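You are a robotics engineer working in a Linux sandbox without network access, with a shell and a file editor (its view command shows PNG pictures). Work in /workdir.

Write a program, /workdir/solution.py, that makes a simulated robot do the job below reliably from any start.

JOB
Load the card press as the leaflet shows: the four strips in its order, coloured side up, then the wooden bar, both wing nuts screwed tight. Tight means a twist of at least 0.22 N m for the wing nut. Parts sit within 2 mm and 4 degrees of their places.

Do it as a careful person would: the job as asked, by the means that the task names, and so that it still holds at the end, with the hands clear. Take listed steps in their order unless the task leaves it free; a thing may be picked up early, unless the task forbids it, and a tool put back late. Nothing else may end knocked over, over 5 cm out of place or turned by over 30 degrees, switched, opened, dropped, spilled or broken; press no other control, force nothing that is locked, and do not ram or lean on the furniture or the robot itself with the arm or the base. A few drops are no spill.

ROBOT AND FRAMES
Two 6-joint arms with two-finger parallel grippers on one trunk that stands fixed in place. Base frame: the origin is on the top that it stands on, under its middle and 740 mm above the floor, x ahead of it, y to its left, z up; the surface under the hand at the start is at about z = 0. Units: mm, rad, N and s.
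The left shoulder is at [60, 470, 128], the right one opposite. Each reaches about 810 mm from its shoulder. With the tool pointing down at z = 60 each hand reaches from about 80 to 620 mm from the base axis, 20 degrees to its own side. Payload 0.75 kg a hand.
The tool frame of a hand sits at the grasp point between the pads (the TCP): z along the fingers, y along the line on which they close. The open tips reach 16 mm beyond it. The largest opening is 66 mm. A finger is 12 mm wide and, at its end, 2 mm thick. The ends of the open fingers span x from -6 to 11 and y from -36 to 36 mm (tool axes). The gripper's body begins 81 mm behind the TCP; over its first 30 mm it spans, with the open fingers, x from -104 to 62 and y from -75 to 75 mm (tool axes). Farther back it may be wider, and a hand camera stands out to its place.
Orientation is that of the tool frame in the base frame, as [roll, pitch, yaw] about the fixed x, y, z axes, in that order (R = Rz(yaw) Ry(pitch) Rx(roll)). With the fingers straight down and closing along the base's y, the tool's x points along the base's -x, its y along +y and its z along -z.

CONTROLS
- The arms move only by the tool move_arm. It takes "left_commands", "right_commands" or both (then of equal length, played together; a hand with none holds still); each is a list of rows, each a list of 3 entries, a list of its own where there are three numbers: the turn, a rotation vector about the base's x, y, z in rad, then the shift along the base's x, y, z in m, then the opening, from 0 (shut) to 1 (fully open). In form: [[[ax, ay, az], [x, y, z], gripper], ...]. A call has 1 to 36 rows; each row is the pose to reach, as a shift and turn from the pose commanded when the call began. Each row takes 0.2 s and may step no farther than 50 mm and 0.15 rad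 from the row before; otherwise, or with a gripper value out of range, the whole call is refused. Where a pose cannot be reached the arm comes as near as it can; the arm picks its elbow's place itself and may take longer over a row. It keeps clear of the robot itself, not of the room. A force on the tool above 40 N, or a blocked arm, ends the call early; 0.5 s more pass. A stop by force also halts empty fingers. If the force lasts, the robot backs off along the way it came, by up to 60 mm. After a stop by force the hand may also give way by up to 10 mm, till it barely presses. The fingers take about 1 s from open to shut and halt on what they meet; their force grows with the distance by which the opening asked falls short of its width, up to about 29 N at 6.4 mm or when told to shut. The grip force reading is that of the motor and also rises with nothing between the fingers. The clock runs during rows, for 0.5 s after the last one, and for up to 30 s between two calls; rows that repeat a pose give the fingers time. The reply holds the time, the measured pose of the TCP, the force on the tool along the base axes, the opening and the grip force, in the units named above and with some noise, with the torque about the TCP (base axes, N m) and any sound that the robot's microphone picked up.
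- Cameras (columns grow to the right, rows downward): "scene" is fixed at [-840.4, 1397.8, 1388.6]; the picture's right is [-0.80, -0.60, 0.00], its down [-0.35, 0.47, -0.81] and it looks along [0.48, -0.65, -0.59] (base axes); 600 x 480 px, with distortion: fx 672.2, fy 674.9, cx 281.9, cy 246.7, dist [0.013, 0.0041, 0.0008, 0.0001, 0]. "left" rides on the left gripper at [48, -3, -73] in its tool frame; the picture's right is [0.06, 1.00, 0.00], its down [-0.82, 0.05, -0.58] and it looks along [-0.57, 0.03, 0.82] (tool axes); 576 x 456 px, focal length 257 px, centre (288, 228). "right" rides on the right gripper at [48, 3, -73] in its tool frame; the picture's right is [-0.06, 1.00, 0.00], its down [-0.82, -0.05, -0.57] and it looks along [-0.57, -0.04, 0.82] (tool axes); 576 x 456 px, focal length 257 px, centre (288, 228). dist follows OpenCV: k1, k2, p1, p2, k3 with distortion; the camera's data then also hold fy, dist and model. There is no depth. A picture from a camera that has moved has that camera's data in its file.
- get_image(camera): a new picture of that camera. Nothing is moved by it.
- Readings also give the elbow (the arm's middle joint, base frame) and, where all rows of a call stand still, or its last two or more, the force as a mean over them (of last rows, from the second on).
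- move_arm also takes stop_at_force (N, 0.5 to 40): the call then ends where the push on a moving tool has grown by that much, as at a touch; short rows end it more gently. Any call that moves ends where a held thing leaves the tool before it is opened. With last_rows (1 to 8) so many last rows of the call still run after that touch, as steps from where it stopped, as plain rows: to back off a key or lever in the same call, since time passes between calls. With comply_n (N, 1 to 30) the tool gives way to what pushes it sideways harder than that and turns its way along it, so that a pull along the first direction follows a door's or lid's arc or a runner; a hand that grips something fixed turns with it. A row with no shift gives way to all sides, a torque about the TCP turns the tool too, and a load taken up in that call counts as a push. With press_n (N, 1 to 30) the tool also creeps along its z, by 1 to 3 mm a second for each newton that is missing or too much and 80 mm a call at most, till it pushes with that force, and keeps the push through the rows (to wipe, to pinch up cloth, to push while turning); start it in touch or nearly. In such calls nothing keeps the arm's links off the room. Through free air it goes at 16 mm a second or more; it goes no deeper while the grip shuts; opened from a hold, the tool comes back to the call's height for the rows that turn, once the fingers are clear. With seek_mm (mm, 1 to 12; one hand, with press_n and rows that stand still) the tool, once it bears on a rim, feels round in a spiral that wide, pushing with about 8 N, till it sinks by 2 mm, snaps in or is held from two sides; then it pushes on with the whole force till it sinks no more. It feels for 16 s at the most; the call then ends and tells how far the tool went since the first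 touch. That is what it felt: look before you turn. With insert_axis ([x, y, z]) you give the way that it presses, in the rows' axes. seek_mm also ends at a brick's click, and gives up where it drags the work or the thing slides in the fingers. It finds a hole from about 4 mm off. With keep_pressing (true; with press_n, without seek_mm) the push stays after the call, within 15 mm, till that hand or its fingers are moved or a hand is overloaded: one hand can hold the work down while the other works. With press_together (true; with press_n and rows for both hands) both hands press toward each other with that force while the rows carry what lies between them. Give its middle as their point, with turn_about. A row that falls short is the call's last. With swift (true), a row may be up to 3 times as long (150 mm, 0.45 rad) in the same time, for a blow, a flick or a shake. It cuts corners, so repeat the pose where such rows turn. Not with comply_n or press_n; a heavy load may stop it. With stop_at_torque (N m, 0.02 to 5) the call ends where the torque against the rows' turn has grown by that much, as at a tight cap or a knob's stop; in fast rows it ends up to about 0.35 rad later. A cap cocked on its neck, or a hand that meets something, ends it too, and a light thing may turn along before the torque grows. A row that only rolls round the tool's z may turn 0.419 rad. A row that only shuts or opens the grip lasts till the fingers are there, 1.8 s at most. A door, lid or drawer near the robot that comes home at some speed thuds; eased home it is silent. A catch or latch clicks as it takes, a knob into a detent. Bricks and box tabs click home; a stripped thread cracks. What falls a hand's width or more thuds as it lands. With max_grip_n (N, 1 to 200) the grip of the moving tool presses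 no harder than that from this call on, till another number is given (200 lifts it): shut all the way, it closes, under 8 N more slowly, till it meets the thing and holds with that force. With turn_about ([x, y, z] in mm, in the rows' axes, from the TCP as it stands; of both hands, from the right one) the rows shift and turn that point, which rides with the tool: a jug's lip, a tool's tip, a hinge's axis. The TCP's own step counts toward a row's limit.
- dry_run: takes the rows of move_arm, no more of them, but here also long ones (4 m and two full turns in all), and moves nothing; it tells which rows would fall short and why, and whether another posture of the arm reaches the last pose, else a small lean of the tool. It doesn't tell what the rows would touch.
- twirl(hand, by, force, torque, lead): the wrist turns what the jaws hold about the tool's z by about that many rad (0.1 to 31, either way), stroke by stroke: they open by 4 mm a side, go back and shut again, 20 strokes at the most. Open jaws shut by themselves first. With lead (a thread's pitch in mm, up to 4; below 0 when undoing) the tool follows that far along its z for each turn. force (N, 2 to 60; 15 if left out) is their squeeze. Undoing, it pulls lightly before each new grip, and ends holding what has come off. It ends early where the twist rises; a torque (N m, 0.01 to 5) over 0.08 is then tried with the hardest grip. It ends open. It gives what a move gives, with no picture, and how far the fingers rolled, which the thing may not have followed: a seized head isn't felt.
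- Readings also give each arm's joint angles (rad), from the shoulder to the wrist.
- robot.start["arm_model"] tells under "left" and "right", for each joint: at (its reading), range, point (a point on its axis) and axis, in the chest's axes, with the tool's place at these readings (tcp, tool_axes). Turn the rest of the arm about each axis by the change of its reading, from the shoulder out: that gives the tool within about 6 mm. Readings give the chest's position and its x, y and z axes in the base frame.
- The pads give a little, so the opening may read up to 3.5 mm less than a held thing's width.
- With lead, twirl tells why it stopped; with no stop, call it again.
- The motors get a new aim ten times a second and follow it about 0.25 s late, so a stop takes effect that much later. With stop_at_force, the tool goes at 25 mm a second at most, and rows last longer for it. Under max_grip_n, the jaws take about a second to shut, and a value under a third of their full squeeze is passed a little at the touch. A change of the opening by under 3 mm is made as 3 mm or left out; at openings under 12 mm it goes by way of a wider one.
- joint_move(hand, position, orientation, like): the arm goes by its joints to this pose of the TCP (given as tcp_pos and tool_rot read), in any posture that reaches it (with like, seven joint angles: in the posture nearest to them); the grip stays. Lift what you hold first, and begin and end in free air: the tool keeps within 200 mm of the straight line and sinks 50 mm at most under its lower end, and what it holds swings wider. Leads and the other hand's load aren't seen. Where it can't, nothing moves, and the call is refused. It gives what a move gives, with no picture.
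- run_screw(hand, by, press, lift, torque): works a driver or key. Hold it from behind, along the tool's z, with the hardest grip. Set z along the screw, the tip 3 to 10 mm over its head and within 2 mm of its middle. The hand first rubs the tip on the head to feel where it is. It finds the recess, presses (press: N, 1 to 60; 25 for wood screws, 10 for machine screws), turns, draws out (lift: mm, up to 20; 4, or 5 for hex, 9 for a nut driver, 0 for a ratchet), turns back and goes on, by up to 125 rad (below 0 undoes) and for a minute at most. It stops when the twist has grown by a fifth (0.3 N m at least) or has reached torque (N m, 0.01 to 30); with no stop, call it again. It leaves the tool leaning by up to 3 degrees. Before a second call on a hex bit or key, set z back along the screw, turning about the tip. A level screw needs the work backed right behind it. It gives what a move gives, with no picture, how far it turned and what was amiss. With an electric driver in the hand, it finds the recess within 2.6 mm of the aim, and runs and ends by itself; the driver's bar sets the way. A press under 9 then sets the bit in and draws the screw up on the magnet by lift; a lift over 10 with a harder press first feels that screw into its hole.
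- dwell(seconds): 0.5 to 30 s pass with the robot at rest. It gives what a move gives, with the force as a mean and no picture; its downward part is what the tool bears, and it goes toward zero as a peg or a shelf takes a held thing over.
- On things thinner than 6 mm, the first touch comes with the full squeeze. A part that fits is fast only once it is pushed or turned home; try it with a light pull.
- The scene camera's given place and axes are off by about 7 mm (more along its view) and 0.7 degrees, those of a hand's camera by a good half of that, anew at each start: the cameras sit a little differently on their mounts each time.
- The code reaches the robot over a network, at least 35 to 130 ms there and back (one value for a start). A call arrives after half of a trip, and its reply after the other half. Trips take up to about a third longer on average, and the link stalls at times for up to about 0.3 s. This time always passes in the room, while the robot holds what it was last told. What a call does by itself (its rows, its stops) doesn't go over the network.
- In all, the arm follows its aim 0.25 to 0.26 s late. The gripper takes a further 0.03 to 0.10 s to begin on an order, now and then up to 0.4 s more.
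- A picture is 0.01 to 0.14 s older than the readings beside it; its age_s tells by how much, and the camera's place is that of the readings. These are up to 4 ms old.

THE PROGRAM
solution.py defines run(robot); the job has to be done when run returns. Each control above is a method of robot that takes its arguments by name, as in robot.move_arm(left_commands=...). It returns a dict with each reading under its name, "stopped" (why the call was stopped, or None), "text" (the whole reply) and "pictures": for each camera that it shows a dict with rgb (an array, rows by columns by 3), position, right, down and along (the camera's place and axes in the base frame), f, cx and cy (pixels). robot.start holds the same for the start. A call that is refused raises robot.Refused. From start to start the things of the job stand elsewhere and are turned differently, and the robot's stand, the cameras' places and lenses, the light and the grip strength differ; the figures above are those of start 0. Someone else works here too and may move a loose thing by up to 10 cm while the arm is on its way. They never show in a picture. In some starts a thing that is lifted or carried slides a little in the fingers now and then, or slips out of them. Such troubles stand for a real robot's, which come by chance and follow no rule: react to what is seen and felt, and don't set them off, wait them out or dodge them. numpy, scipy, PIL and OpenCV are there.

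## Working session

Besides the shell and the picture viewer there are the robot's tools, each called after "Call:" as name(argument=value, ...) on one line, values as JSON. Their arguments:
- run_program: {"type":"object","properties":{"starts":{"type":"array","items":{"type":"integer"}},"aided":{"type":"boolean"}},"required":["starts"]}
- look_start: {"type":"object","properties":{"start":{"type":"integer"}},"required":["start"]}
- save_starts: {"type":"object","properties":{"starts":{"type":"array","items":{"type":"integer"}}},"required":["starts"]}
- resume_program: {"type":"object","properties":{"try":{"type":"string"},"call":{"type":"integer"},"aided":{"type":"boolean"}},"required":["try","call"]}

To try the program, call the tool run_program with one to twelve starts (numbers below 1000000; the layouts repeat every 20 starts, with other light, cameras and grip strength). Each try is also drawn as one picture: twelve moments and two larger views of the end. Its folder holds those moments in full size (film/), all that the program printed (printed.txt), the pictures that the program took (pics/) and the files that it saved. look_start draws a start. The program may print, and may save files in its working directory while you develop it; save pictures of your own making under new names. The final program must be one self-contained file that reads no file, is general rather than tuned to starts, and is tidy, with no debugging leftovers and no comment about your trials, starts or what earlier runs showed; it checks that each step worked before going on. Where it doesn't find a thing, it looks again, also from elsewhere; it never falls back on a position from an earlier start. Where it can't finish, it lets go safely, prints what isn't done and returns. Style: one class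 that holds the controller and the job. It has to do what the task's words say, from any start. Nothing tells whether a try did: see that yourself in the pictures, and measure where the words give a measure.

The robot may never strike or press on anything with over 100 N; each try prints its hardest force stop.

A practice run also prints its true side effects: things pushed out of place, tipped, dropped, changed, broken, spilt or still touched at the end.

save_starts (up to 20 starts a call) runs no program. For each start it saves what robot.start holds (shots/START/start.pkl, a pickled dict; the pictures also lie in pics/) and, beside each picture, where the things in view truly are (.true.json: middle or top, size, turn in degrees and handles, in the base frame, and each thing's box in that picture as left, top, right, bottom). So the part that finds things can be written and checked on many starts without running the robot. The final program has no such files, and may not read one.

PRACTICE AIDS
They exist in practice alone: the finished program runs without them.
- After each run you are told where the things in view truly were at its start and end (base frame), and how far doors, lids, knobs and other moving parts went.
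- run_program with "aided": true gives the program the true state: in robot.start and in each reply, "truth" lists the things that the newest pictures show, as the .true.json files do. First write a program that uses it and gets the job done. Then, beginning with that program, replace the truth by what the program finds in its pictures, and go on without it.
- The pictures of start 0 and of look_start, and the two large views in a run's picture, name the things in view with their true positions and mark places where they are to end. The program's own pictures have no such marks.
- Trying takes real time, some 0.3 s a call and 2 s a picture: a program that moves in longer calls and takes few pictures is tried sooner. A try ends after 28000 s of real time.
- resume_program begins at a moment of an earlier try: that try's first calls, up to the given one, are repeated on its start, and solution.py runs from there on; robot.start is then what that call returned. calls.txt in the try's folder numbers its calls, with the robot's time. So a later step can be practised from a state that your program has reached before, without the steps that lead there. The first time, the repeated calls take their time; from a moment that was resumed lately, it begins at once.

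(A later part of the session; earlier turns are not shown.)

```bash
cd /workdir; cat src/m_ctrl.py
```

```text
class CardPressJob:
    """The controller of both arms, and the job."""

    def __init__(self, robot):
        self.robot = robot
        self.left, self.right = self.arms = [self.make_arm("left", 1), self.make_arm("right", -1)]
        self.press = np.eye(4)
        self.page = None
        self.stack_top = BLOCK_TOP
        self.sightings = []

    def make_arm(self, name, side):
        start = self.robot.start
        model, picture = start["arm_model"][name], start["pictures"][name]
        chest = frame(squared(np.array(start["chest axes"]).T), np.round(start["chest position"]))
        arm = SimpleNamespace(
            name=name, side=side, zero=np.array(model["at"])[JOINTS],
            limits=np.array(model["range"])[JOINTS],
            axes=unit(np.array(model["axis"])[JOINTS]) @ chest[:3, :3].T,
            points=carry(chest, np.array(model["point"])[JOINTS]),
            tool=chest @ frame(squared(np.array(model["tool_axes"]).T), model["tcp"]),
            errors=np.zeros(18), guess=np.zeros(18), fixes=[], doubt=None,
            opening=start[name + "_opening"], grip=1.0, trim=np.zeros(6), parked=False, overviews=[],
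            source=None, threaded=False)
        arm.joints = read_joints(arm, start)
        arm.mount = inverse(chain(arm, arm.joints)[0]) @ self.read_camera(picture)
        arm.aim = arm.joints - weight_sag(arm, arm.joints)
        return arm

    # ------------------------------------------------------------ moving

    def act(self, control, **arguments):
        reply = getattr(self.robot, control)(**arguments)
        for arm in self.arms:
            arm.joints, arm.opening = read_joints(arm, reply), reply[arm.name + "_opening"]
            arm.force = np.array(reply[arm.name + "_wrist_force"])
            arm.torque = np.array(reply[arm.name + "_ft_torque"])
        return reply

    def pose(self, arm):
        return true_tool(arm, arm.joints)

    def sag(self, arm, joints):
        return weight_sag(arm, joints) + arm.trim

    def posture(self, arm, pose, near=None):
        """The joint readings at which the tool truly has this pose, or None if out of reach."""
        read = inverse(footing(arm)) @ pose
        if near is None:
            reach = read[:3, 3] - 200 * read[:3, 2] - arm.points[0]
            bearing, yaw = np.arctan2(reach[1], reach[0]), np.arctan2(-read[0, 1], read[1, 1])
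            near = np.array([-arm.side * bearing, 0.2, 1.5, 0, 1.4, arm.side * wrapped(yaw - bearing)])
        joints, miss = solve_joints(arm, read, near + arm.errors[6:12])
        joints = joints - arm.errors[6:12]
        free = (joints > arm.limits[:, 0] + 0.06) & (joints < arm.limits[:, 1] - 0.06)
        return joints if miss < 0.5 and free.all() and joints[2] > 0.5 and joints[4] > 0.25 else None

    @staticmethod
    def rows(arm, aims):
        start, spin, rows = chain(arm, arm.aim)[0], np.zeros(3), []
        for aim in aims:
            step = offset(start, chain(arm, aim)[0])
            spin = min(step[:3], step[:3] - 2 * np.pi * unit(step[:3]), key=lambda way: np.linalg.norm(way - spin))
            rows.append([spin.tolist(), (step[3:] / 1000).tolist(), arm.grip])
        return {arm.name + "_commands": rows}

    def play(self, arm, aims, **options):
        """Sends a list of joint aims as rows. Returns whether all of them were played."""
        arm.parked = False
        for first in range(0, len(aims), 36):
            batch = aims[first:first + 36]
            reply = self.act("move_arm", **self.rows(arm, batch), **options)
            arm.aim, stop = batch[-1], reply["stopped"]
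            if stop:
                arm.aim = arm.joints
                if "left the tool" in stop:
                    arm.source = None
                if "torque grew" not in stop:
                    raise RuntimeError(f"the {arm.name} hand was {stop}")
                return False
            if "out of reach" in reply["text"]:
                arm.aim = arm.joints - self.sag(arm, arm.joints)
                return False
        return True

    def between(self, arm, start, end, stride):
        """Joint aims from one to another, no farther apart than a row may step."""
        count = 1
        while True:
            aims = [start + (end - start) * k / count for k in range(count + 1)]
            tools = [chain(arm, aim)[0] for aim in aims]
            steps = np.array([offset(a, b) for a, b in zip(tools, tools[1:])])
            excess = max(np.linalg.norm(steps[:, :3], axis=1).max() / 0.14,
                         np.linalg.norm(steps[:, 3:], axis=1).max() / stride)
            if excess <= 1:
                return aims[1:]
            count = int(np.ceil(count * excess))

    def reach(self, arm, pose, near=None):
        joints = self.posture(arm, pose, near)
        if joints is None:
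            raise RuntimeError(f"the {arm.name} hand cannot reach {pose[:3, 3].round()}")
        return joints - self.sag(arm, joints)

    def way(self, arm, start, pose):
        """Joint aims from one to a pose: by the joints, but never under the straight line."""
        aims = [start] + self.between(arm, start, self.reach(arm, pose), 40.0)
        tools = [true_tool(arm, aim + self.sag(arm, aim)) for aim in aims]
        for k, height in enumerate(np.linspace(tools[0][2, 3], tools[-1][2, 3], len(aims))):
            dip = height - tools[k][2, 3]
            lifted = self.posture(arm, shifted(tools[k], dip * Z), aims[k]) if dip > 1 else None
            if lifted is not None:
                aims[k] = lifted - self.sag(arm, lifted)
        return aims[1:]

    def over(self, arm, pose):
        """The pose lifted above all things, or as far as the arm reaches."""
        for lift in np.arange(TRAVEL - pose[2, 3], 0, -10):
            if self.posture(arm, shifted(pose, lift * Z)) is not None:
                return shifted(pose, lift * Z)
        return pose

    def go(self, arm, *poses):
        """Goes through free air to one pose after another, and eases in to each."""
        aims = [arm.aim]
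        for pose in poses:
            for aim in self.way(arm, aims[-1], pose):
                aims += self.between(arm, aims[-1], aim, 48.0)
            aims[-1:] = [0.25 * aims[-2] + 0.75 * aims[-1], aims[-1], aims[-1]]
        self.play(arm, aims[1:])

    def come_down(self, arm, pose):
        """Goes over all things to a low pose."""
        self.rise(arm, TRAVEL)
        self.go(arm, self.over(arm, pose), pose)

    def line(self, arm, pose, stride):
        """Joint aims that take the tool straight to a pose."""
        start = true_tool(arm, arm.aim + self.sag(arm, arm.aim))
        way = offset(start, pose)
        count = int(max(np.linalg.norm(way[3:]) / stride, np.linalg.norm(way[:3]) / 0.12)) + 1
        return [self.reach(arm, nudged(start, way * k / count), arm.aim) for k in range(1, count + 1)]

    def glide(self, arm, pose, stride=15.0):
        aims = self.line(arm, pose, stride)
        self.play(arm, aims + aims[-1:])

    def shaken(self, aims, strength=1.0, fade=8):
        """The aims with a dither that breaks the joints' friction and dies away at the end."""
        aims = list(aims) + [aims[-1]] * fade
        sizes = np.minimum(1, np.arange(len(aims))[::-1] / max(fade, 1)) * strength
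        return [aim + DITHER * size * (-1) ** k for k, (aim, size) in enumerate(zip(aims, sizes))]

    def settle(self, arm, pose, within=1.0, tries=4):
        """Brings the tool close to a nearby pose in free air."""
        for done in range(tries):
            self.play(arm, self.shaken(self.line(arm, pose, 10.0), 1.6, 12))
            miss = np.linalg.norm(offset(self.pose(arm), pose)[3:])
            if miss > 5 and np.linalg.norm(arm.force) > 11:
                raise RuntimeError(f"something is in the {arm.name} hand's way")
            lag = arm.joints - arm.aim - self.sag(arm, arm.joints)
            arm.trim = np.clip(arm.trim + lag * 0.9 / (1 + done / 2), -0.04, 0.04)
            if miss < within:
                break

    def touch_down(self, arm, pose):
        """Lowers the tool from just over a pose till it bears on something, and takes the push off."""
        for depth in (4, 8):
            self.play(arm, self.shaken(self.line(arm, shifted(pose, -depth * Z), 1.0)))
            height = self.pose(arm)[2, 3] - pose[2, 3]
            if height > 2 - depth:
                break
        self.play(arm, self.shaken(self.line(arm, shifted(pose, (height - 0.7) * Z), 1.0)))

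    def feel_down(self, arm, touching, radius, depth):
        """Lowers the tool past the pose at which what it holds touches the studs' tips, circling
        with a light push so that the holes find them."""
        self.settle(arm, shifted(touching, 4 * Z), 0.9, 3)
        rows = np.arange(32)
        heights = np.interp(rows, [0, 6, 26, 31], [3, -2, -5, -depth])
        asides = np.interp(rows, [6, 10, 26, 30], [0, radius, radius, 0]) * np.exp(0.65j * rows)
        # A push makes the soft arm slide away from its foot.
        asides -= np.interp(rows, [0, 6, 26, 31], [0.3, 0.8, 1.5, 0]) * np.exp(1j * self.bearing(arm, touching[:3, 3]))
        self.play(arm, self.shaken([self.reach(arm, shifted(touching, [aside.real, aside.imag, height]), arm.aim)
                                    for aside, height in zip(asides, heights)], 1.2, 4))

    def set_grip(self, arm, opening, force=None):
        options = {} if force is None else {"max_grip_n": force}
        arm.grip = float(np.clip(opening / FULL_OPENING, 0, 1))
        self.play(arm, [arm.aim] * 3, **options)

    # ------------------------------------------------------------ planning

    def bearing(self, arm, spot):
        way = spot - carry(footing(arm), arm.points[0])
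        return np.arctan2(way[1], way[0])

    def nearest_arms(self, spot):
        return sorted(self.arms, key=lambda arm: np.linalg.norm(spot - carry(footing(arm), arm.points[0])))

    def headroom(self, points):
        """How far points stay from the press, the strips' rests, the leaflet and the robot's feet."""
        from_boxes = np.abs(points[:, None] - FIXTURES[1:, :3] * [1, 1, 0]) - FIXTURES[1:, 2:]
        from_page = np.abs(carry(inverse(self.page), points)[:, None] - PAGE_BOX[0]) - PAGE_BOX[1]
        base = carry(inverse(footing(self.left)), points)[:, None]
        from_posts = np.stack([np.linalg.norm(base[..., :2] - POSTS[:, :2], axis=2) - POSTS[:, 2],
                               base[..., 2] - POSTS[:, 3]], 2)
        return min(np.linalg.norm(np.maximum(gaps, 0), axis=2).min() for gaps in (from_boxes, from_page, from_posts))

    def too_low(self, pose, opening):
        """How far the fingers would stand in the table, or in what is fixed on it."""
        points = carry(pose, finger_points(opening))
        return (ground_under(points, self.stack_top, 1.0) - points[:, 2]).max()

    def awkwardness(self, arm, poses, hand=HAND):
        """A cost of going to all these poses; infinite where one is out of reach or has no room."""
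        rooms = [self.headroom(carry(pose, hand)) for pose in poses]
        if min(rooms) < 4:
            return np.inf
        cost = 0.0
        for pose, room in zip(poses, rooms):
            joints = self.posture(arm, pose)
            if joints is None:
                return np.inf
            cost += (8 * max(0, 0.95 - joints[2]) + 4 * max(0, 0.7 - joints[4]) + 0.1 * joints[5] ** 2
                     + max(0, 28 - room) ** 2 / 60)
        return cost

    def allowed(self, arm, poses, dither=0.0):
        """Whether, with the other arm parked, the robot would let this one come down to these poses
        in turn and shake at the last."""
        self.park(self.other(arm))
        aims = [arm.aim]
        for pose in [self.over(arm, poses[0])] + poses:
            way = self.way(arm, aims[-1], pose)
            aims += way[::-(len(way) // 7 + 1)][::-1]
        aims += [aims[-1] + side * dither * DITHER for side in (-1, 1)]
        return "every row is in reach" in self.robot.dry_run(**self.rows(arm, aims[1:]))["text"]

    # ------------------------------------------------------------ looking

    @staticmethod
    def read_camera(picture):
        axes = np.array([picture["right"], picture["down"], picture["along"]]).T
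        return frame(squared(axes), picture["position"])

    def snap(self, arm):
        """A picture from the hand, posed as the arm's calibration has it."""
        picture = self.robot.get_image(camera=arm.name)["pictures"][arm.name]
        joints = solve_joints(arm, self.read_camera(picture) @ inverse(arm.mount), arm.joints)[0]
        return SimpleNamespace(
            rgb=np.ascontiguousarray(picture["rgb"], np.uint8), focal=picture["f"], joints=joints,
            centre=np.array([picture["cx"], picture["cy"]]) - 0.5, pose=true_camera(arm, joints)[0],
            opening=arm.opening)

    def look(self, arm):
        """A picture from the hand; the grid in it improves the arm's calibration."""
        view = self.snap(arm)
        pixels, directions = grid_marks(view)
        slope = true_camera(arm, view.joints)[1]
        doubt = slope @ arm.doubt @ slope.T + spread(0.1, 0.3)
        if len(pixels) > 200:
            start = view.pose
            if np.trace(doubt[:3, :3]) > np.radians(0.7) ** 2:
                start, doubt = rough_on_grid(view, pixels, directions), spread(0.7, 1.5)
            self.take_fix(arm, view, pixels, directions, start, doubt)
        view.tones = np.log(cv2.GaussianBlur(view.rgb.astype(np.float32), (0, 0), 0.6) + 40)
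        return self.pose_view(arm, view)

    @staticmethod
    def pose_view(arm, view):
        view.pose, view.tool = true_camera(arm, view.joints)[0], true_tool(arm, view.joints)
        view.fingers = finger_mask(view)
        return view

    def take_fix(self, arm, view, pixels, directions, start, doubt):
        pose = fit_on_grid(view, pixels, directions, start, doubt)[0]
        pose, told, agrees = fit_on_grid(view, pixels, directions, pose, spread(0.5, 1.5))
        if agrees:
            weight = np.linalg.inv(np.linalg.inv(told + 1e-6 * np.eye(6)) + spread(0.03, 0.12))
            arm.fixes.append((view.joints, pose, weight))
            calibrate(arm)
        return agrees

    def find_press(self, arm):
        """Ties the arm's frame to the press, looking from one place after another."""
        other = self.other(arm)
        middle = -other.guess[3:6] if other.fixes else np.array([320.0, 0, 0])
        for _ in self.visit(arm, PRESS_VIEWS, middle):
            view = self.pose_view(arm, self.snap(arm))
            pixels, directions = grid_marks(view)
            if len(pixels) < 200:
                continue
            view.pose = rough_on_grid(view, pixels, directions)
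            cell = press_cell(view)
            if cell is None:
                continue
            arm.errors[3:6] = arm.guess[3:6] = -cell
            if self.take_fix(arm, view, pixels, directions, shifted(view.pose, -cell), spread(0.7, 1.5)):
                return
            arm.errors[:] = arm.guess[:] = 0
        raise RuntimeError("the press was not found")

    def park(self, arm):
        if not arm.parked:
            self.rise(arm, TRAVEL)
            self.go(arm, footing(arm) @ downward(arm.points[0] * [1, 1, 0] + [220, 0, 230], 0))
            arm.parked = True

    def rise(self, arm, height):
        """Takes the tool straight up to a height, or as far as the arm reaches."""
        pose = self.pose(arm)
        for lift in np.arange(height - pose[2, 3], 5, -10):
            if self.posture(arm, shifted(pose, lift * Z), arm.joints) is not None:
                self.glide(arm, shifted(pose, lift * Z), 25.0)
                return

    def other(self, arm):
        return self.left if arm is self.right else self.right

    def take_turn(self, arm):
        """Clears the other arm out of the way and lifts this one over all things, its hand open."""
        self.park(self.other(arm))
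        self.rise(arm, TRAVEL)
        if arm.grip < 1:
            self.set_grip(arm, FULL_OPENING, 200)

    def visit(self, arm, spots, origin=0.0):
        """Goes to each of these places that the arm reaches."""
        self.take_turn(arm)
        for x, y, z, yaw, lean in spots:
            for closer in (0, 30, 60):
                place = origin + np.array([x, arm.side * (y + closer), z - closer / 2])
                pose = downward(place, arm.side * yaw, lean)
                if self.posture(arm, pose) is not None:
                    self.go(arm, pose)
                    yield pose
                    break

    def overview(self, arm, spots):
        return (self.look(arm) for _ in self.visit(arm, spots))

    def survey(self, arm):
        """Looks at the arm's half of the table from varied postures, which calibrates it."""
        self.find_press(arm)
        views = list(self.overview(arm, SURVEY + OVERVIEWS))
        if len(arm.fixes) < 5:
            raise RuntimeError(f"the {arm.name} arm could not be calibrated")
        for view in views:
            self.pose_view(arm, view)
        arm.overviews = views[-len(OVERVIEWS):]
        return views[:3]

    def measure_press(self, views):
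        flat = np.diag([1e-8, 1e-8, 1e-4, 1, 1, 0.01])
        block = frame(place=(BLOCK_TOP - BLOCK[2] / 2) * Z)
        pose, in_sight, gaps = fit_outline(views, slab_outline(BLOCK, False), block, flat, (4, 3, 2, 2))
        if (gaps < 1).sum() < 0.6 * in_sight.sum():
            raise RuntimeError("the press could not be measured")
        self.press = frame(turn(offset(block, pose)[2] * Z), pose[:3, 3] * [1, 1, 0])

    def read_leaflet(self):
        views = []
        for arm in (self.right, self.left) * 2:
            views = views[-len(LEAFLET_VIEWS):] + list(self.overview(arm, LEAFLET_VIEWS))
            self.page = find_page(views)
            order = None if self.page is None else read_order(views, self.page)
            if order is not None:
                return order
        raise RuntimeError("the leaflet could not be read")

    def let_go(self, arm):
        """Sets down what the hand holds where it was taken from, and lifts the hand."""
        if arm.source is not None and arm.opening > 4:
            self.come_down(arm, shifted(arm.source, 60 * Z))
            self.settle(arm, shifted(arm.source, 15 * Z), 2.0, 2)
            self.play(arm, self.shaken(self.line(arm, shifted(arm.source, 1.5 * Z), 2.0)))
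        self.release(arm, 16)
        self.rise(arm, TRAVEL)

    def release(self, arm, by):
        arm.source = None
        self.set_grip(arm, arm.opening + by, 200)

    def free_hands(self):
        for arm in self.arms:
            if not arm.parked:
                self.let_go(arm)

    def insist(self, step, *arguments):
        """Does a step; where it fails, frees the hands and does it anew."""
        for attempt in range(1, ATTEMPTS + 1):
            try:
                if attempt > 1:
                    self.free_hands()
                return step(*arguments)
            except RuntimeError as trouble:
                if attempt == ATTEMPTS:
                    raise
                print(f"Trying again: {trouble}")
```

```bash
cd /workdir; cat src/n_slab.py
```

```text
    # ------------------------------------------------------------ strips and bar

    def locate_slab(self, part):
        """Finds a loose part in the first overviews, else looks from one place after another.

        Returns its pose, and the part as it lies: a bar on its side is narrow and tall."""
        if not part.sought:
            part.sought = True
            evidence, pose = spot_slab(self.left.overviews + self.right.overviews, part, self.stack_top)
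            if evidence:
                return pose, part
        shapes = [part] + [SimpleNamespace(**{**vars(part), "size": BAR[::-1]})] * (part.size is BAR)
        arms = sorted(self.arms, key=lambda arm: arm.parked)
        for spots, arm in product((OVERVIEWS + SURVEY[:4], NUT_VIEWS + SURVEY[1:]), arms):
            views, finds = list(self.overview(arm, spots)), []
            for shape in shapes:
                guesses = leaning_guesses(views, shape, self.stack_top) + [self.seat(arm, shape, self.stack_top)]
                finds.append((*spot_slab(views, shape, self.stack_top, guesses), shape))
            evidence, pose, shape = max(finds, key=itemgetter(0))
            if evidence:
                return pose, shape
        raise RuntimeError(f"{part.name} was not found")

    def seat(self, arm, part, bottom):
        """The part's pose on the studs at a height, its -y end on the arm's side."""
        return self.press @ frame(turn(np.pi * (arm.side > 0) * Z), (bottom + part.size[2] / 2) * Z)

    def slab_holds(self, part, pose):
        """The tool's poses across the part's width, in its frame, at which the fingers have room;
        with the opening, how far the ground keeps them from their full depth, and a cost."""
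        depth = min(part.size[2] + 2.0, 12.0)
        for aside, lean, opening in product((40, 55, 25, 70, 10), (-0.1, -0.2, -0.3, -0.4, -0.5, 0.1),
                                            (FULL_OPENING, part.size[0] + 9)):
            hold = withdrawn(downward([0, -aside, part.size[2] / 2 - depth], np.pi / 2, lean), FINGER_TIP)
            raised = max(0.0, self.too_low(pose @ hold, part.size[0]) / pose[2, 2])
            hold = shifted(hold, raised * Z)
            early = max(0.0, self.too_low(pose @ hold, opening))
            if depth - raised > 1.2 and early < 4:
                cost = (abs(aside - 40) / 12 + 3 * abs(lean) + 2 * (lean > 0) + (opening < FULL_OPENING) + early
                        + 8 * (raised / depth) ** 2)
                yield hold, opening, raised, cost

    def plan_slab_grip(self, part, lying):
        """An arm, the part's pose with the held end as its -y end, and the hold on it."""
        plans, least = [], np.inf
        for pose in (lying, lying @ frame(turn(np.pi * Z))):
            for *hold, cost in sorted(self.slab_holds(part, pose), key=itemgetter(-1)):
                for arm in self.arms if cost < least + 4 else []:
                    tools = [pose @ hold[0], pose @ shifted(hold[0], 80 * Z),
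                             self.seat(arm, part, STUD_TOP + 20) @ hold[0]]
                    total = cost + self.awkwardness(arm, tools, HAND[:-4]) + 3 * (arm.side * pose[1, 3] < 0)
                    least = min(least, total)
                    if np.isfinite(total):
                        plans.append((total, arm, pose, hold, tools))
        for _, arm, pose, hold, tools in sorted(plans, key=itemgetter(0))[:12]:
            if self.allowed(arm, tools[1::-1]):
                return arm, pose, hold
        return None

    def pick_slab(self, part, arm, pose, hold, opening, raised):
        """Grips a part by its long edges and lifts it. Returns its pose in the tool's frame."""
        def tool(above):
            return pose @ shifted(hold, above * Z)

        self.take_turn(arm)
        self.come_down(arm, tool(80))
        views = [self.look(arm)]
        pose, shares = fit_slab(views, part, pose, spread(3, 5))
        if shares[-1] > 0.6:
            self.settle(arm, tool(25), 2.0, 2)
            views.append(self.look(arm))
            pose, shares = fit_slab(views, part, pose, spread(2, 3))
        if shares[-1] <= 0.6:
            raise RuntimeError(f"{part.name} is not where it was seen")
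        if opening < FULL_OPENING:
            self.set_grip(arm, opening)
        if raised > 1:
            self.settle(arm, tool(7), 1.0, 3)
            self.play(arm, self.shaken(self.line(arm, tool(-1.2), 1.5)))
        else:
            self.settle(arm, tool(0), 1.3, 3)
        self.set_grip(arm, 0, part.squeeze)
        if abs(arm.opening - part.size[0]) > 4.5:
            self.release(arm, FULL_OPENING)
            raise RuntimeError(f"{part.name} was missed")
        arm.source = self.pose(arm)
        return inverse(arm.source) @ pose

    def drag_slab(self, part, pose):
        """Presses the shut fingers on a part that they cannot get round, and draws it aside,
        so that it comes to lie flat."""
        top, across = carry(pose, part.size[2] / 2 * Z), unit(np.cross(pose[:3, 1], Z))
        plans = []
        for way, aside in product((across, -across), (0, -40, 40)):
            spot = top + aside * pose[:3, 1]
            tips = spot + np.outer([0, 0, 12, 28, 50], way)
            tips[:, 2] = np.r_[spot[2] + np.array([10, -3, -3]), ground_under(tips[3:], self.stack_top) + min(part.size) - 3]
            landing = (top + 45 * way + np.outer([-90, -45, 0, 45, 90], pose[:3, 1])) * [1, 1, 0] + 15 * Z
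            cost = abs(aside) / 20 + max(0, 30 - self.headroom(landing)) / 3 + (~on_board(landing)).mean()
            for arm, yaw in product(self.arms, np.arange(8) * np.pi / 4):
                tools = [withdrawn(downward(tip, yaw), FINGER_TIP) for tip in tips]
                plans.append((cost + self.awkwardness(arm, tools[1::3], HAND[:-2]), arm, tools))
        for cost, arm, tools in sorted(plans, key=itemgetter(0))[:12]:
            if np.isfinite(cost) and self.allowed(arm, [shifted(tools[0], 30 * Z), tools[1], tools[-1]]):
                self.take_turn(arm)
                self.set_grip(arm, 0, 10)
                self.come_down(arm, shifted(tools[0], 30 * Z))
                self.settle(arm, tools[0], 1.5, 2)
                for tool in tools[1:]:
                    self.play(arm, self.shaken(self.line(arm, tool, 2.0), 0.7, 3))
                self.rise(arm, TRAVEL)
                return
        raise RuntimeError(f"{part.name} is out of reach")

    def lift_slab(self, arm, part, grip):
        """Raises a held part till all of it is above the studs. Returns its pose in the tool's frame."""
        for _ in range(3):
            short = STUD_TOP + 18 - carry(self.pose(arm) @ grip, slab_corners(part.size))[:, 2].min()
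            if short < 10:
                break
            self.rise(arm, self.pose(arm)[2, 3] + short)
            grip = self.held_slab(arm, part, grip)
        return grip

    def held_slab(self, arm, part, grip):
        """The part's pose in the tool's frame as the camera sees it now."""
        view = self.look(arm)
        if abs(arm.opening - part.size[0]) > 4.5:
            raise RuntimeError(f"{part.name} slipped out of the fingers")
        tips = frame(place=(FINGER_TIP - 3) * Z)
        for pivot, slide in ((0, 0), (0.08, 0), (-0.08, 0), (0, 6), (0, -6), (0.18, 0), (-0.18, 0),
                             (0.3, 0), (-0.3, 0)):
            guess = view.tool @ tips @ frame(turn(pivot * Y), slide * X) @ inverse(tips) @ grip
            pose, shares = fit_slab([view], part, guess, spread(3, 3))
            if shares[0] > 0.7:
                return inverse(view.tool) @ pose
        raise RuntimeError(f"{part.name} lies askew in the fingers")

    def on_studs(self, part, pose, below):
        """Whether both holes are round their studs, with the underside lower than a height."""
        holes = carry(inverse(self.press) @ pose, [[0, y, -part.size[2] / 2] for y in (-STUD_Y, STUD_Y)])
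        misses = np.hypot(holes[:, 0], np.abs(holes[:, 1]) - STUD_Y)
        return misses.max() < 2.5 and holes[:, 2].max() < below

    def thread_slab(self, arm, part, grip):
        """Lowers a held part over both studs and lets go of it just above the stack."""
        def holding(bottom):
            return self.seat(arm, part, bottom) @ inverse(grip)

        def sunk(below):
            return self.on_studs(part, self.pose(arm) @ grip, below)

        self.go(arm, holding(STUD_TOP + 18))
        for radius in SEARCH_RADII:
            grip = self.held_slab(arm, part, grip)
            self.feel_down(arm, holding(STUD_TOP), radius, 10)
            grip = self.held_slab(arm, part, grip)
            if sunk(STUD_TOP - 3):
                break
            self.glide(arm, shifted(self.pose(arm), (STUD_TOP + 22 - (self.pose(arm) @ grip)[2, 3]) * Z), 5.0)
        else:
            raise RuntimeError(f"{part.name} would not go over the studs")
        arm.source = None
        for _ in range(3):
            self.play(arm, self.shaken(self.line(arm, holding(self.stack_top + 2.5), 2.0), fade=6))
            grip = self.held_slab(arm, part, grip)
            if sunk(self.stack_top + 7):
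                break
        self.release(arm, 14)
        self.glide(arm, shifted(self.pose(arm), 35 * Z))

    def stacked(self, arm, part):
        """Whether the hand's camera sees the part lie on the stack."""
        pose, shares = fit_slab([self.look(arm)], part, self.seat(arm, part, self.stack_top), spread(1, 2))
        return shares[0] > 0.6 and self.on_studs(part, pose, self.stack_top + 2.5)

    def load_slab(self, part):
        pose, shape = self.locate_slab(part)
        if shape is not part or not self.on_studs(part, pose, self.stack_top + 2.5):
            plan = self.plan_slab_grip(part, pose) if shape is part and pose[2, 2] > 0.6 else None
            if plan is None:
                self.drag_slab(shape, pose)
                raise RuntimeError(f"{part.name} had to be laid flat first")
            arm, pose, hold = plan
            grip = self.pick_slab(part, arm, pose, *hold)
            self.thread_slab(arm, part, self.lift_slab(arm, part, grip))
            if not self.stacked(arm, part):
                raise RuntimeError(f"{part.name} does not lie on the stack")
        self.stack_top += part.size[2]
```

```bash
cd /workdir; cat src/o_nut.py
```

```text
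    # ------------------------------------------------------------ finding and fetching wing nuts

    def easiest(self, arm, poses, extra=None):
        """Of these poses, the least awkward one that the arm can come down to, or None."""
        costs = np.array([self.awkwardness(arm, [withdrawn(pose, 45), pose]) for pose in poses])
        costs += 0 if extra is None else extra
        for index in np.argsort(costs)[:np.isfinite(costs).sum()]:
            if self.allowed(arm, [withdrawn(poses[index], 45), poses[index]]):
                return poses[index]
        return None

    def sweep(self, spots):
        """The places where nuts seem to lie, the likeliest first, with their scores."""
        found = []
        for arm in sorted(self.arms, key=lambda arm: arm.parked):
            for view in self.overview(arm, spots):
                for busy, spot in nut_spots(view):
                    room = self.headroom(spot[None])
                    if room > 6 and carry(inverse(footing(arm)), spot)[0] > 20:
                        score, pose = nut_guesses([view], spot, 9, 1)[0]
                        found.append((score + 4 * busy - 0.2 * (room < 25), carry(pose, NUT_MIDDLE)))
        places = []
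        for score, spot in sorted(found, key=lambda sighting: -sighting[0]):
            if all(np.linalg.norm(spot - other) > 22 for _, other in places):
                seen = sum(np.linalg.norm(spot - other) < 12 for _, other in found)
                places.append((score + 0.05 * min(seen - 1, 4), spot))
        return sorted(places, key=lambda place: -place[0])

    def close_views(self, arm, spot):
        """Two near pictures of a spot from different sides, or none if the arm cannot take them."""
        self.take_turn(arm)
        poses, place = [], np.r_[spot[:2], 62]
        changes = np.array([(swing, back) for back in (0, -0.3, 0.3) for swing in (0, -0.8, 0.8, -1.6, 1.6, 3)])
        for lean, aside in ((0.4, -0.5), (-0.1, 0.5)):
            poses.append(self.easiest(arm, [downward(place, self.bearing(arm, spot) + aside + swing, lean + back)
                                            for swing, back in changes], np.abs(changes) @ [0.8, 2]))
            if poses[-1] is None:
                return []
        self.come_down(arm, withdrawn(poses[0], 45))
        views = []
        for pose in poses:
            self.go(arm, pose)
            views.append(self.look(arm))
        return views

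    def find_nut(self):
        """The pose of a loose nut: looks where nuts were last seen, then searches ever closer."""
        empty = []
        for spots, least in ((None, 0), (NUT_VIEWS, 0.65), (OVERVIEWS + SURVEY, 0.5)):
            if spots is not None:
                self.sightings = [spot for score, spot in self.sweep(spots) if score > least
                                  and all(np.linalg.norm(spot - other) > 8 for other in empty)][:6]
            while self.sightings:
                spot = self.sightings.pop(0)
                for arm in self.nearest_arms(spot):
                    views = self.close_views(arm, spot)
                    if views:
                        score, nut = fit_nut(views, spot)
                        if score > NUT_SCORE:
                            return nut
                        break
                empty.append(spot)
        raise RuntimeError("no loose wing nut was found")

    def plan_setting_down(self, arm, taker, placing):
        """The spot on the board and the heading at which placing(spot, heading) is easiest for
        one arm, and the other things leave the taker room to pick the nut up."""
        plans, least = [], np.inf
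        for spot in np.mgrid[-140:-80:25, -280:281:35, 0:1].reshape(3, -1).T + BOARD_TOP * Z:
            own = self.awkwardness(taker, [downward(spot + 50 * Z, self.bearing(taker, spot))])
            own += max(0, 60 - self.headroom(spot[None])) / 30
            for heading in np.radians(np.arange(0, 360, 15)) if own < least + 2 else []:
                pose = placing(spot, heading)
                hand = carry(pose, np.r_[HAND[-4:], [[0, 0, FINGER_TIP]]])
                if all(np.linalg.norm(hand - other, axis=1).min() > 65 for other in self.sightings[1:3]):
                    cost = own + self.awkwardness(arm, [pose, shifted(pose, 50 * Z)])
                    if cost < least + 2:
                        plans.append((cost, spot, heading))
                        least = min(least, cost)
        for _, spot, heading in sorted(plans, key=itemgetter(0)):
            pose = placing(spot, heading)
            if self.allowed(arm, [shifted(pose, 40 * Z), withdrawn(pose, 25), pose], 2.0):
                return spot, heading
        raise RuntimeError("there is no room to set a wing nut down")

    def pinch(self, arm, nut, pose, opening, force):
        """Comes down to a pose on a nut with the fingers that far apart, and shuts them."""
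        self.take_turn(arm)
        self.come_down(arm, withdrawn(pose, 45))
        view = self.look(arm)
        score, seen = refine_nut([view], [edge_maps(view, 0)], nut)
        if score < 0.75 * NUT_SCORE or np.linalg.norm(offset(nut, seen)[3:]) > 2.5:
            raise RuntimeError("the wing nut is not where it was seen")
        self.set_grip(arm, opening)
        self.settle(arm, withdrawn(pose, 16), 1.0, 3)
        self.settle(arm, pose, 0.8, 4)
        self.set_grip(arm, 0, force)
        arm.source = self.pose(arm)

    def set_down(self, arm, pose):
        width = arm.opening
        self.come_down(arm, shifted(pose, 40 * Z))
        self.settle(arm, shifted(pose, 8 * Z), 1.5, 3)
        if abs(arm.opening - width) > 4:
            raise RuntimeError("the wing nut slipped out of the fingers")
        self.touch_down(arm, pose)

    def stand_nut(self, nut, taker):
        """Takes a lying nut by the faces of its boss and tips it onto its base within the
        taker's reach. Returns where, or None if no hand gets at those faces."""
        for arm in self.nearest_arms(nut[:3, 3]):
            grip = self.easiest(arm, boss_grips(nut))
            if grip is not None:
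                break
        else:
            return None
        side = np.sign(grip[:3, 1] @ nut[:3, 2])
        spot, heading = self.plan_setting_down(arm, taker, lambda *where: tipping_pose(*where, side))
        self.pinch(arm, nut, grip, 24, 15)
        if abs(arm.opening - BOSS_HEIGHT) > 2.5:
            arm.source = None
            raise RuntimeError("the wing nut was missed")
        pose, ahead = tipping_pose(spot, heading, side), turn(heading * Z) @ X
        self.set_down(arm, pose)
        self.release(arm, 11)
        self.glide(arm, shifted(pose, Z - 22 * ahead), 2.0)
        return spot - 2 * ahead

    def shift_nut(self, nut, taker):
        """Takes a nut as it can be taken and lays it where there is room. Returns where."""
        middle = carry(nut, NUT_MIDDLE)
        ground = ground_under(carry(nut, np.concatenate(nut_solids()))).max()
        tips, span = np.r_[middle[:2], ground + 2], np.arctan2(nut[1, 0], nut[0, 0])
        changes = np.array([(swing, lean) for swing in np.arange(12) * np.pi / 6 for lean in (0, -0.35, 0.35)])
        poses = [withdrawn(downward(tips, span + swing, lean), FINGER_TIP) for swing, lean in changes]
        for arm in self.nearest_arms(middle):
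            grip = self.easiest(arm, poses, 3 * np.abs(np.sin(changes)).sum(1))
            if grip is not None:
                break
        else:
            raise RuntimeError("a wing nut is out of reach")

        def placing(spot, heading):
            return frame(turn(heading * Z), spot + 3 * Z) @ shifted(grip, -tips + 2 * Z)

        spot, heading = self.plan_setting_down(arm, taker, placing)
        self.pinch(arm, nut, grip, 52, 20)
        if arm.opening < 1.5:
            raise RuntimeError("the wing nut was missed")
        self.set_down(arm, placing(spot, heading))
        self.release(arm, 25)
        return spot

    def fetch_nut(self, arm):
        """Gets a nut upright into the arm's hand. Returns its pose in the tool's frame."""
        for _ in range(5):
            nut = self.find_nut()
            upright = nut[2, 2] > 0.97
            self.sightings.insert(0, carry(nut, NUT_MIDDLE))
            grip = self.easiest(arm, upright_grips(nut)) if upright else None
            if grip is not None:
                self.pinch(arm, nut, grip, 34, 200)
                self.check_boss(arm)
                return frame(np.diag([1.0, -1, -1]), carry(inverse(arm.source), nut[:3, 3]) * [1, 0, 1])
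            spot = None if upright else self.stand_nut(nut, arm)
            self.sightings[0] = self.shift_nut(nut, arm) if spot is None else spot
        raise RuntimeError("the wing nut would not stand")

    # ------------------------------------------------------------ screwing

    @staticmethod
    def check_boss(arm):
        if not 12 < arm.opening < 17.5:
            raise RuntimeError("the wing nut is not in the fingers")

    def stud(self, arm, height):
        return carry(self.press, [0, arm.side * STUD_Y, height])

    @staticmethod
    def wound(arm):
        """How far the wrist has rolled clockwise from the middle of its range."""
        return -arm.side * arm.joints[5]

    def over_stud(self, arm, height, wound):
        """The tool's pose on the axis of the arm's stud, at a roll of the wrist."""
        place = self.stud(arm, height)
        joints = self.posture(arm, downward(place, self.bearing(arm, place)))
        if joints is None:
            raise RuntimeError(f"the {arm.name} stud is out of reach")
        return downward(place, self.bearing(arm, place) - wound - arm.side * joints[5])

    def roll(self, arm, by, step, **options):
        """Rolls the wrist clockwise."""
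        angles = np.linspace(0, by, int(abs(by) / step) + 2)[1:]
        return self.play(arm, [arm.aim - arm.side * angle * np.eye(6)[5] for angle in angles], **options)

    def start_nut(self, arm, held):
        """Feels the held nut onto the arm's stud and turns it till a light pull shows it fast."""
        def holding(base):
            pose = self.over_stud(arm, base, -FIRST_TURN / 2)
            return shifted(pose, -pose[:3, :3] @ held[:3, 3])

        for radius in SEARCH_RADII:
            self.rise(arm, TRAVEL)
            self.check_boss(arm)
            self.go(arm, holding(STUD_TOP + 25))
            self.glide(arm, holding(STUD_TOP + 12), 5.0)
            self.check_boss(arm)
            self.feel_down(arm, holding(STUD_TOP), radius, LEAD_IN + 3)
            self.roll(arm, FIRST_TURN, 0.2, stop_at_torque=0.2)
            turned = self.pose(arm)
            self.play(arm, self.shaken(self.line(arm, shifted(turned, 8 * Z), 2.0), fade=6))
            self.check_boss(arm)
            if self.pose(arm)[2, 3] < turned[2, 3] + 4:
                arm.threaded = True
                del self.sightings[0]
                self.glide(arm, turned)
                self.release(arm, FULL_OPENING)
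                return
        raise RuntimeError("the wing nut would not go onto its stud")

    def nut_on_stud(self, arm):
        """Looks at the arm's stud from two sides. Returns the pose of the nut on it, or None."""
        self.take_turn(arm)
        views = []
        for wound in (0.8, -0.8):
            self.go(arm, self.over_stud(arm, TRAVEL - 10, wound))
            views.append(self.look(arm))
        score, nut = fit_threaded_nut(views, self.stud(arm, self.stack_top))
        return nut if arm.threaded or score > NUT_SCORE else None

    def tighten(self, arm, friction):
        """Turns on in small steps. Returns whether the twist came up and stayed."""
        twists = [0.0]
        while min(twists[-2:]) < TWIST and len(twists) < 20 and self.wound(arm) < 2.85:
            self.roll(arm, 0.04, 0.1)
            twists.append(arm.torque[2] - friction)
        return min(twists[-2:]) >= TWIST

    def screw_down(self, arm, nut):
        """Pushes the wings round with the fingers' edges, by half turns, till the nut is tight."""
        height = self.stack_top + 7 + FINGER_TIP
        across = np.arctan2(*self.over_stud(arm, height, 0)[1::-1, 0]) - np.arctan2(*nut[1::-1, 0])
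        idle = [0.1]
        for _ in range(18):
            across = (across + 2.6) % np.pi - 2.6
            pose = self.over_stud(arm, height, across)
            self.roll(arm, across - self.wound(arm), 0.4)
            if np.linalg.norm(offset(self.pose(arm), pose)[3:]) > 3:
                self.settle(arm, pose, 1.5, 3)
            self.set_grip(arm, FORK)
            if self.roll(arm, STROKE_END - across, 0.13, stop_at_torque=0.18):
                idle.append(arm.torque[2])
                tight = False
            else:
                tight = self.tighten(arm, np.clip(np.median(idle), 0.05, 0.25))
            across = self.wound(arm) - FORK_PLAY
            self.set_grip(arm, FULL_OPENING)
            if tight:
                return
        raise RuntimeError("the wing nut does not come tight")

    def fasten(self, arm):
        """Puts a nut on the arm's stud, unless one is there, and screws it tight."""
        nut = self.nut_on_stud(arm)
        if nut is None:
            self.start_nut(arm, self.fetch_nut(arm))
            nut = self.nut_on_stud(arm)
        self.screw_down(arm, nut)
        nut = self.nut_on_stud(arm)
        if nut is None or nut[2, 3] > self.stack_top + 3:
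            raise RuntimeError("the wing nut does not sit on the bar")

    # ------------------------------------------------------------ the job

    def run(self):
        todo = ["reading the leaflet", "the strips", "the bar", "the right wing nut", "the left wing nut"]
        try:
            self.measure_press([view for arm in self.arms for view in self.survey(arm)])
            order = self.read_leaflet()
            todo[:2] = [f"the {colour} strip" for colour in order]
            for colour, size, squeeze in [(colour, STRIP, 9) for colour in order] + [("wood", BAR, 25)]:
                self.insist(self.load_slab, SimpleNamespace(name=todo[0], colour=colour, size=size,
                                                            squeeze=squeeze, sought=False))
                del todo[0]
            for arm in (self.right, self.left):
                self.insist(self.fasten, arm)
                del todo[0]
            print(f"Done: {', '.join(order)}, the bar and both wing nuts.")
        except (RuntimeError, self.robot.Refused) as trouble:
            print(f"Gave up, as {trouble}. Not done: {', '.join(todo)}.")
        for step in (self.let_go, self.park):
            for arm in self.arms:
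                with suppress(RuntimeError, self.robot.Refused):
                    if not arm.parked:
                        step(arm)


def run(robot):
    CardPressJob(robot).run()
```

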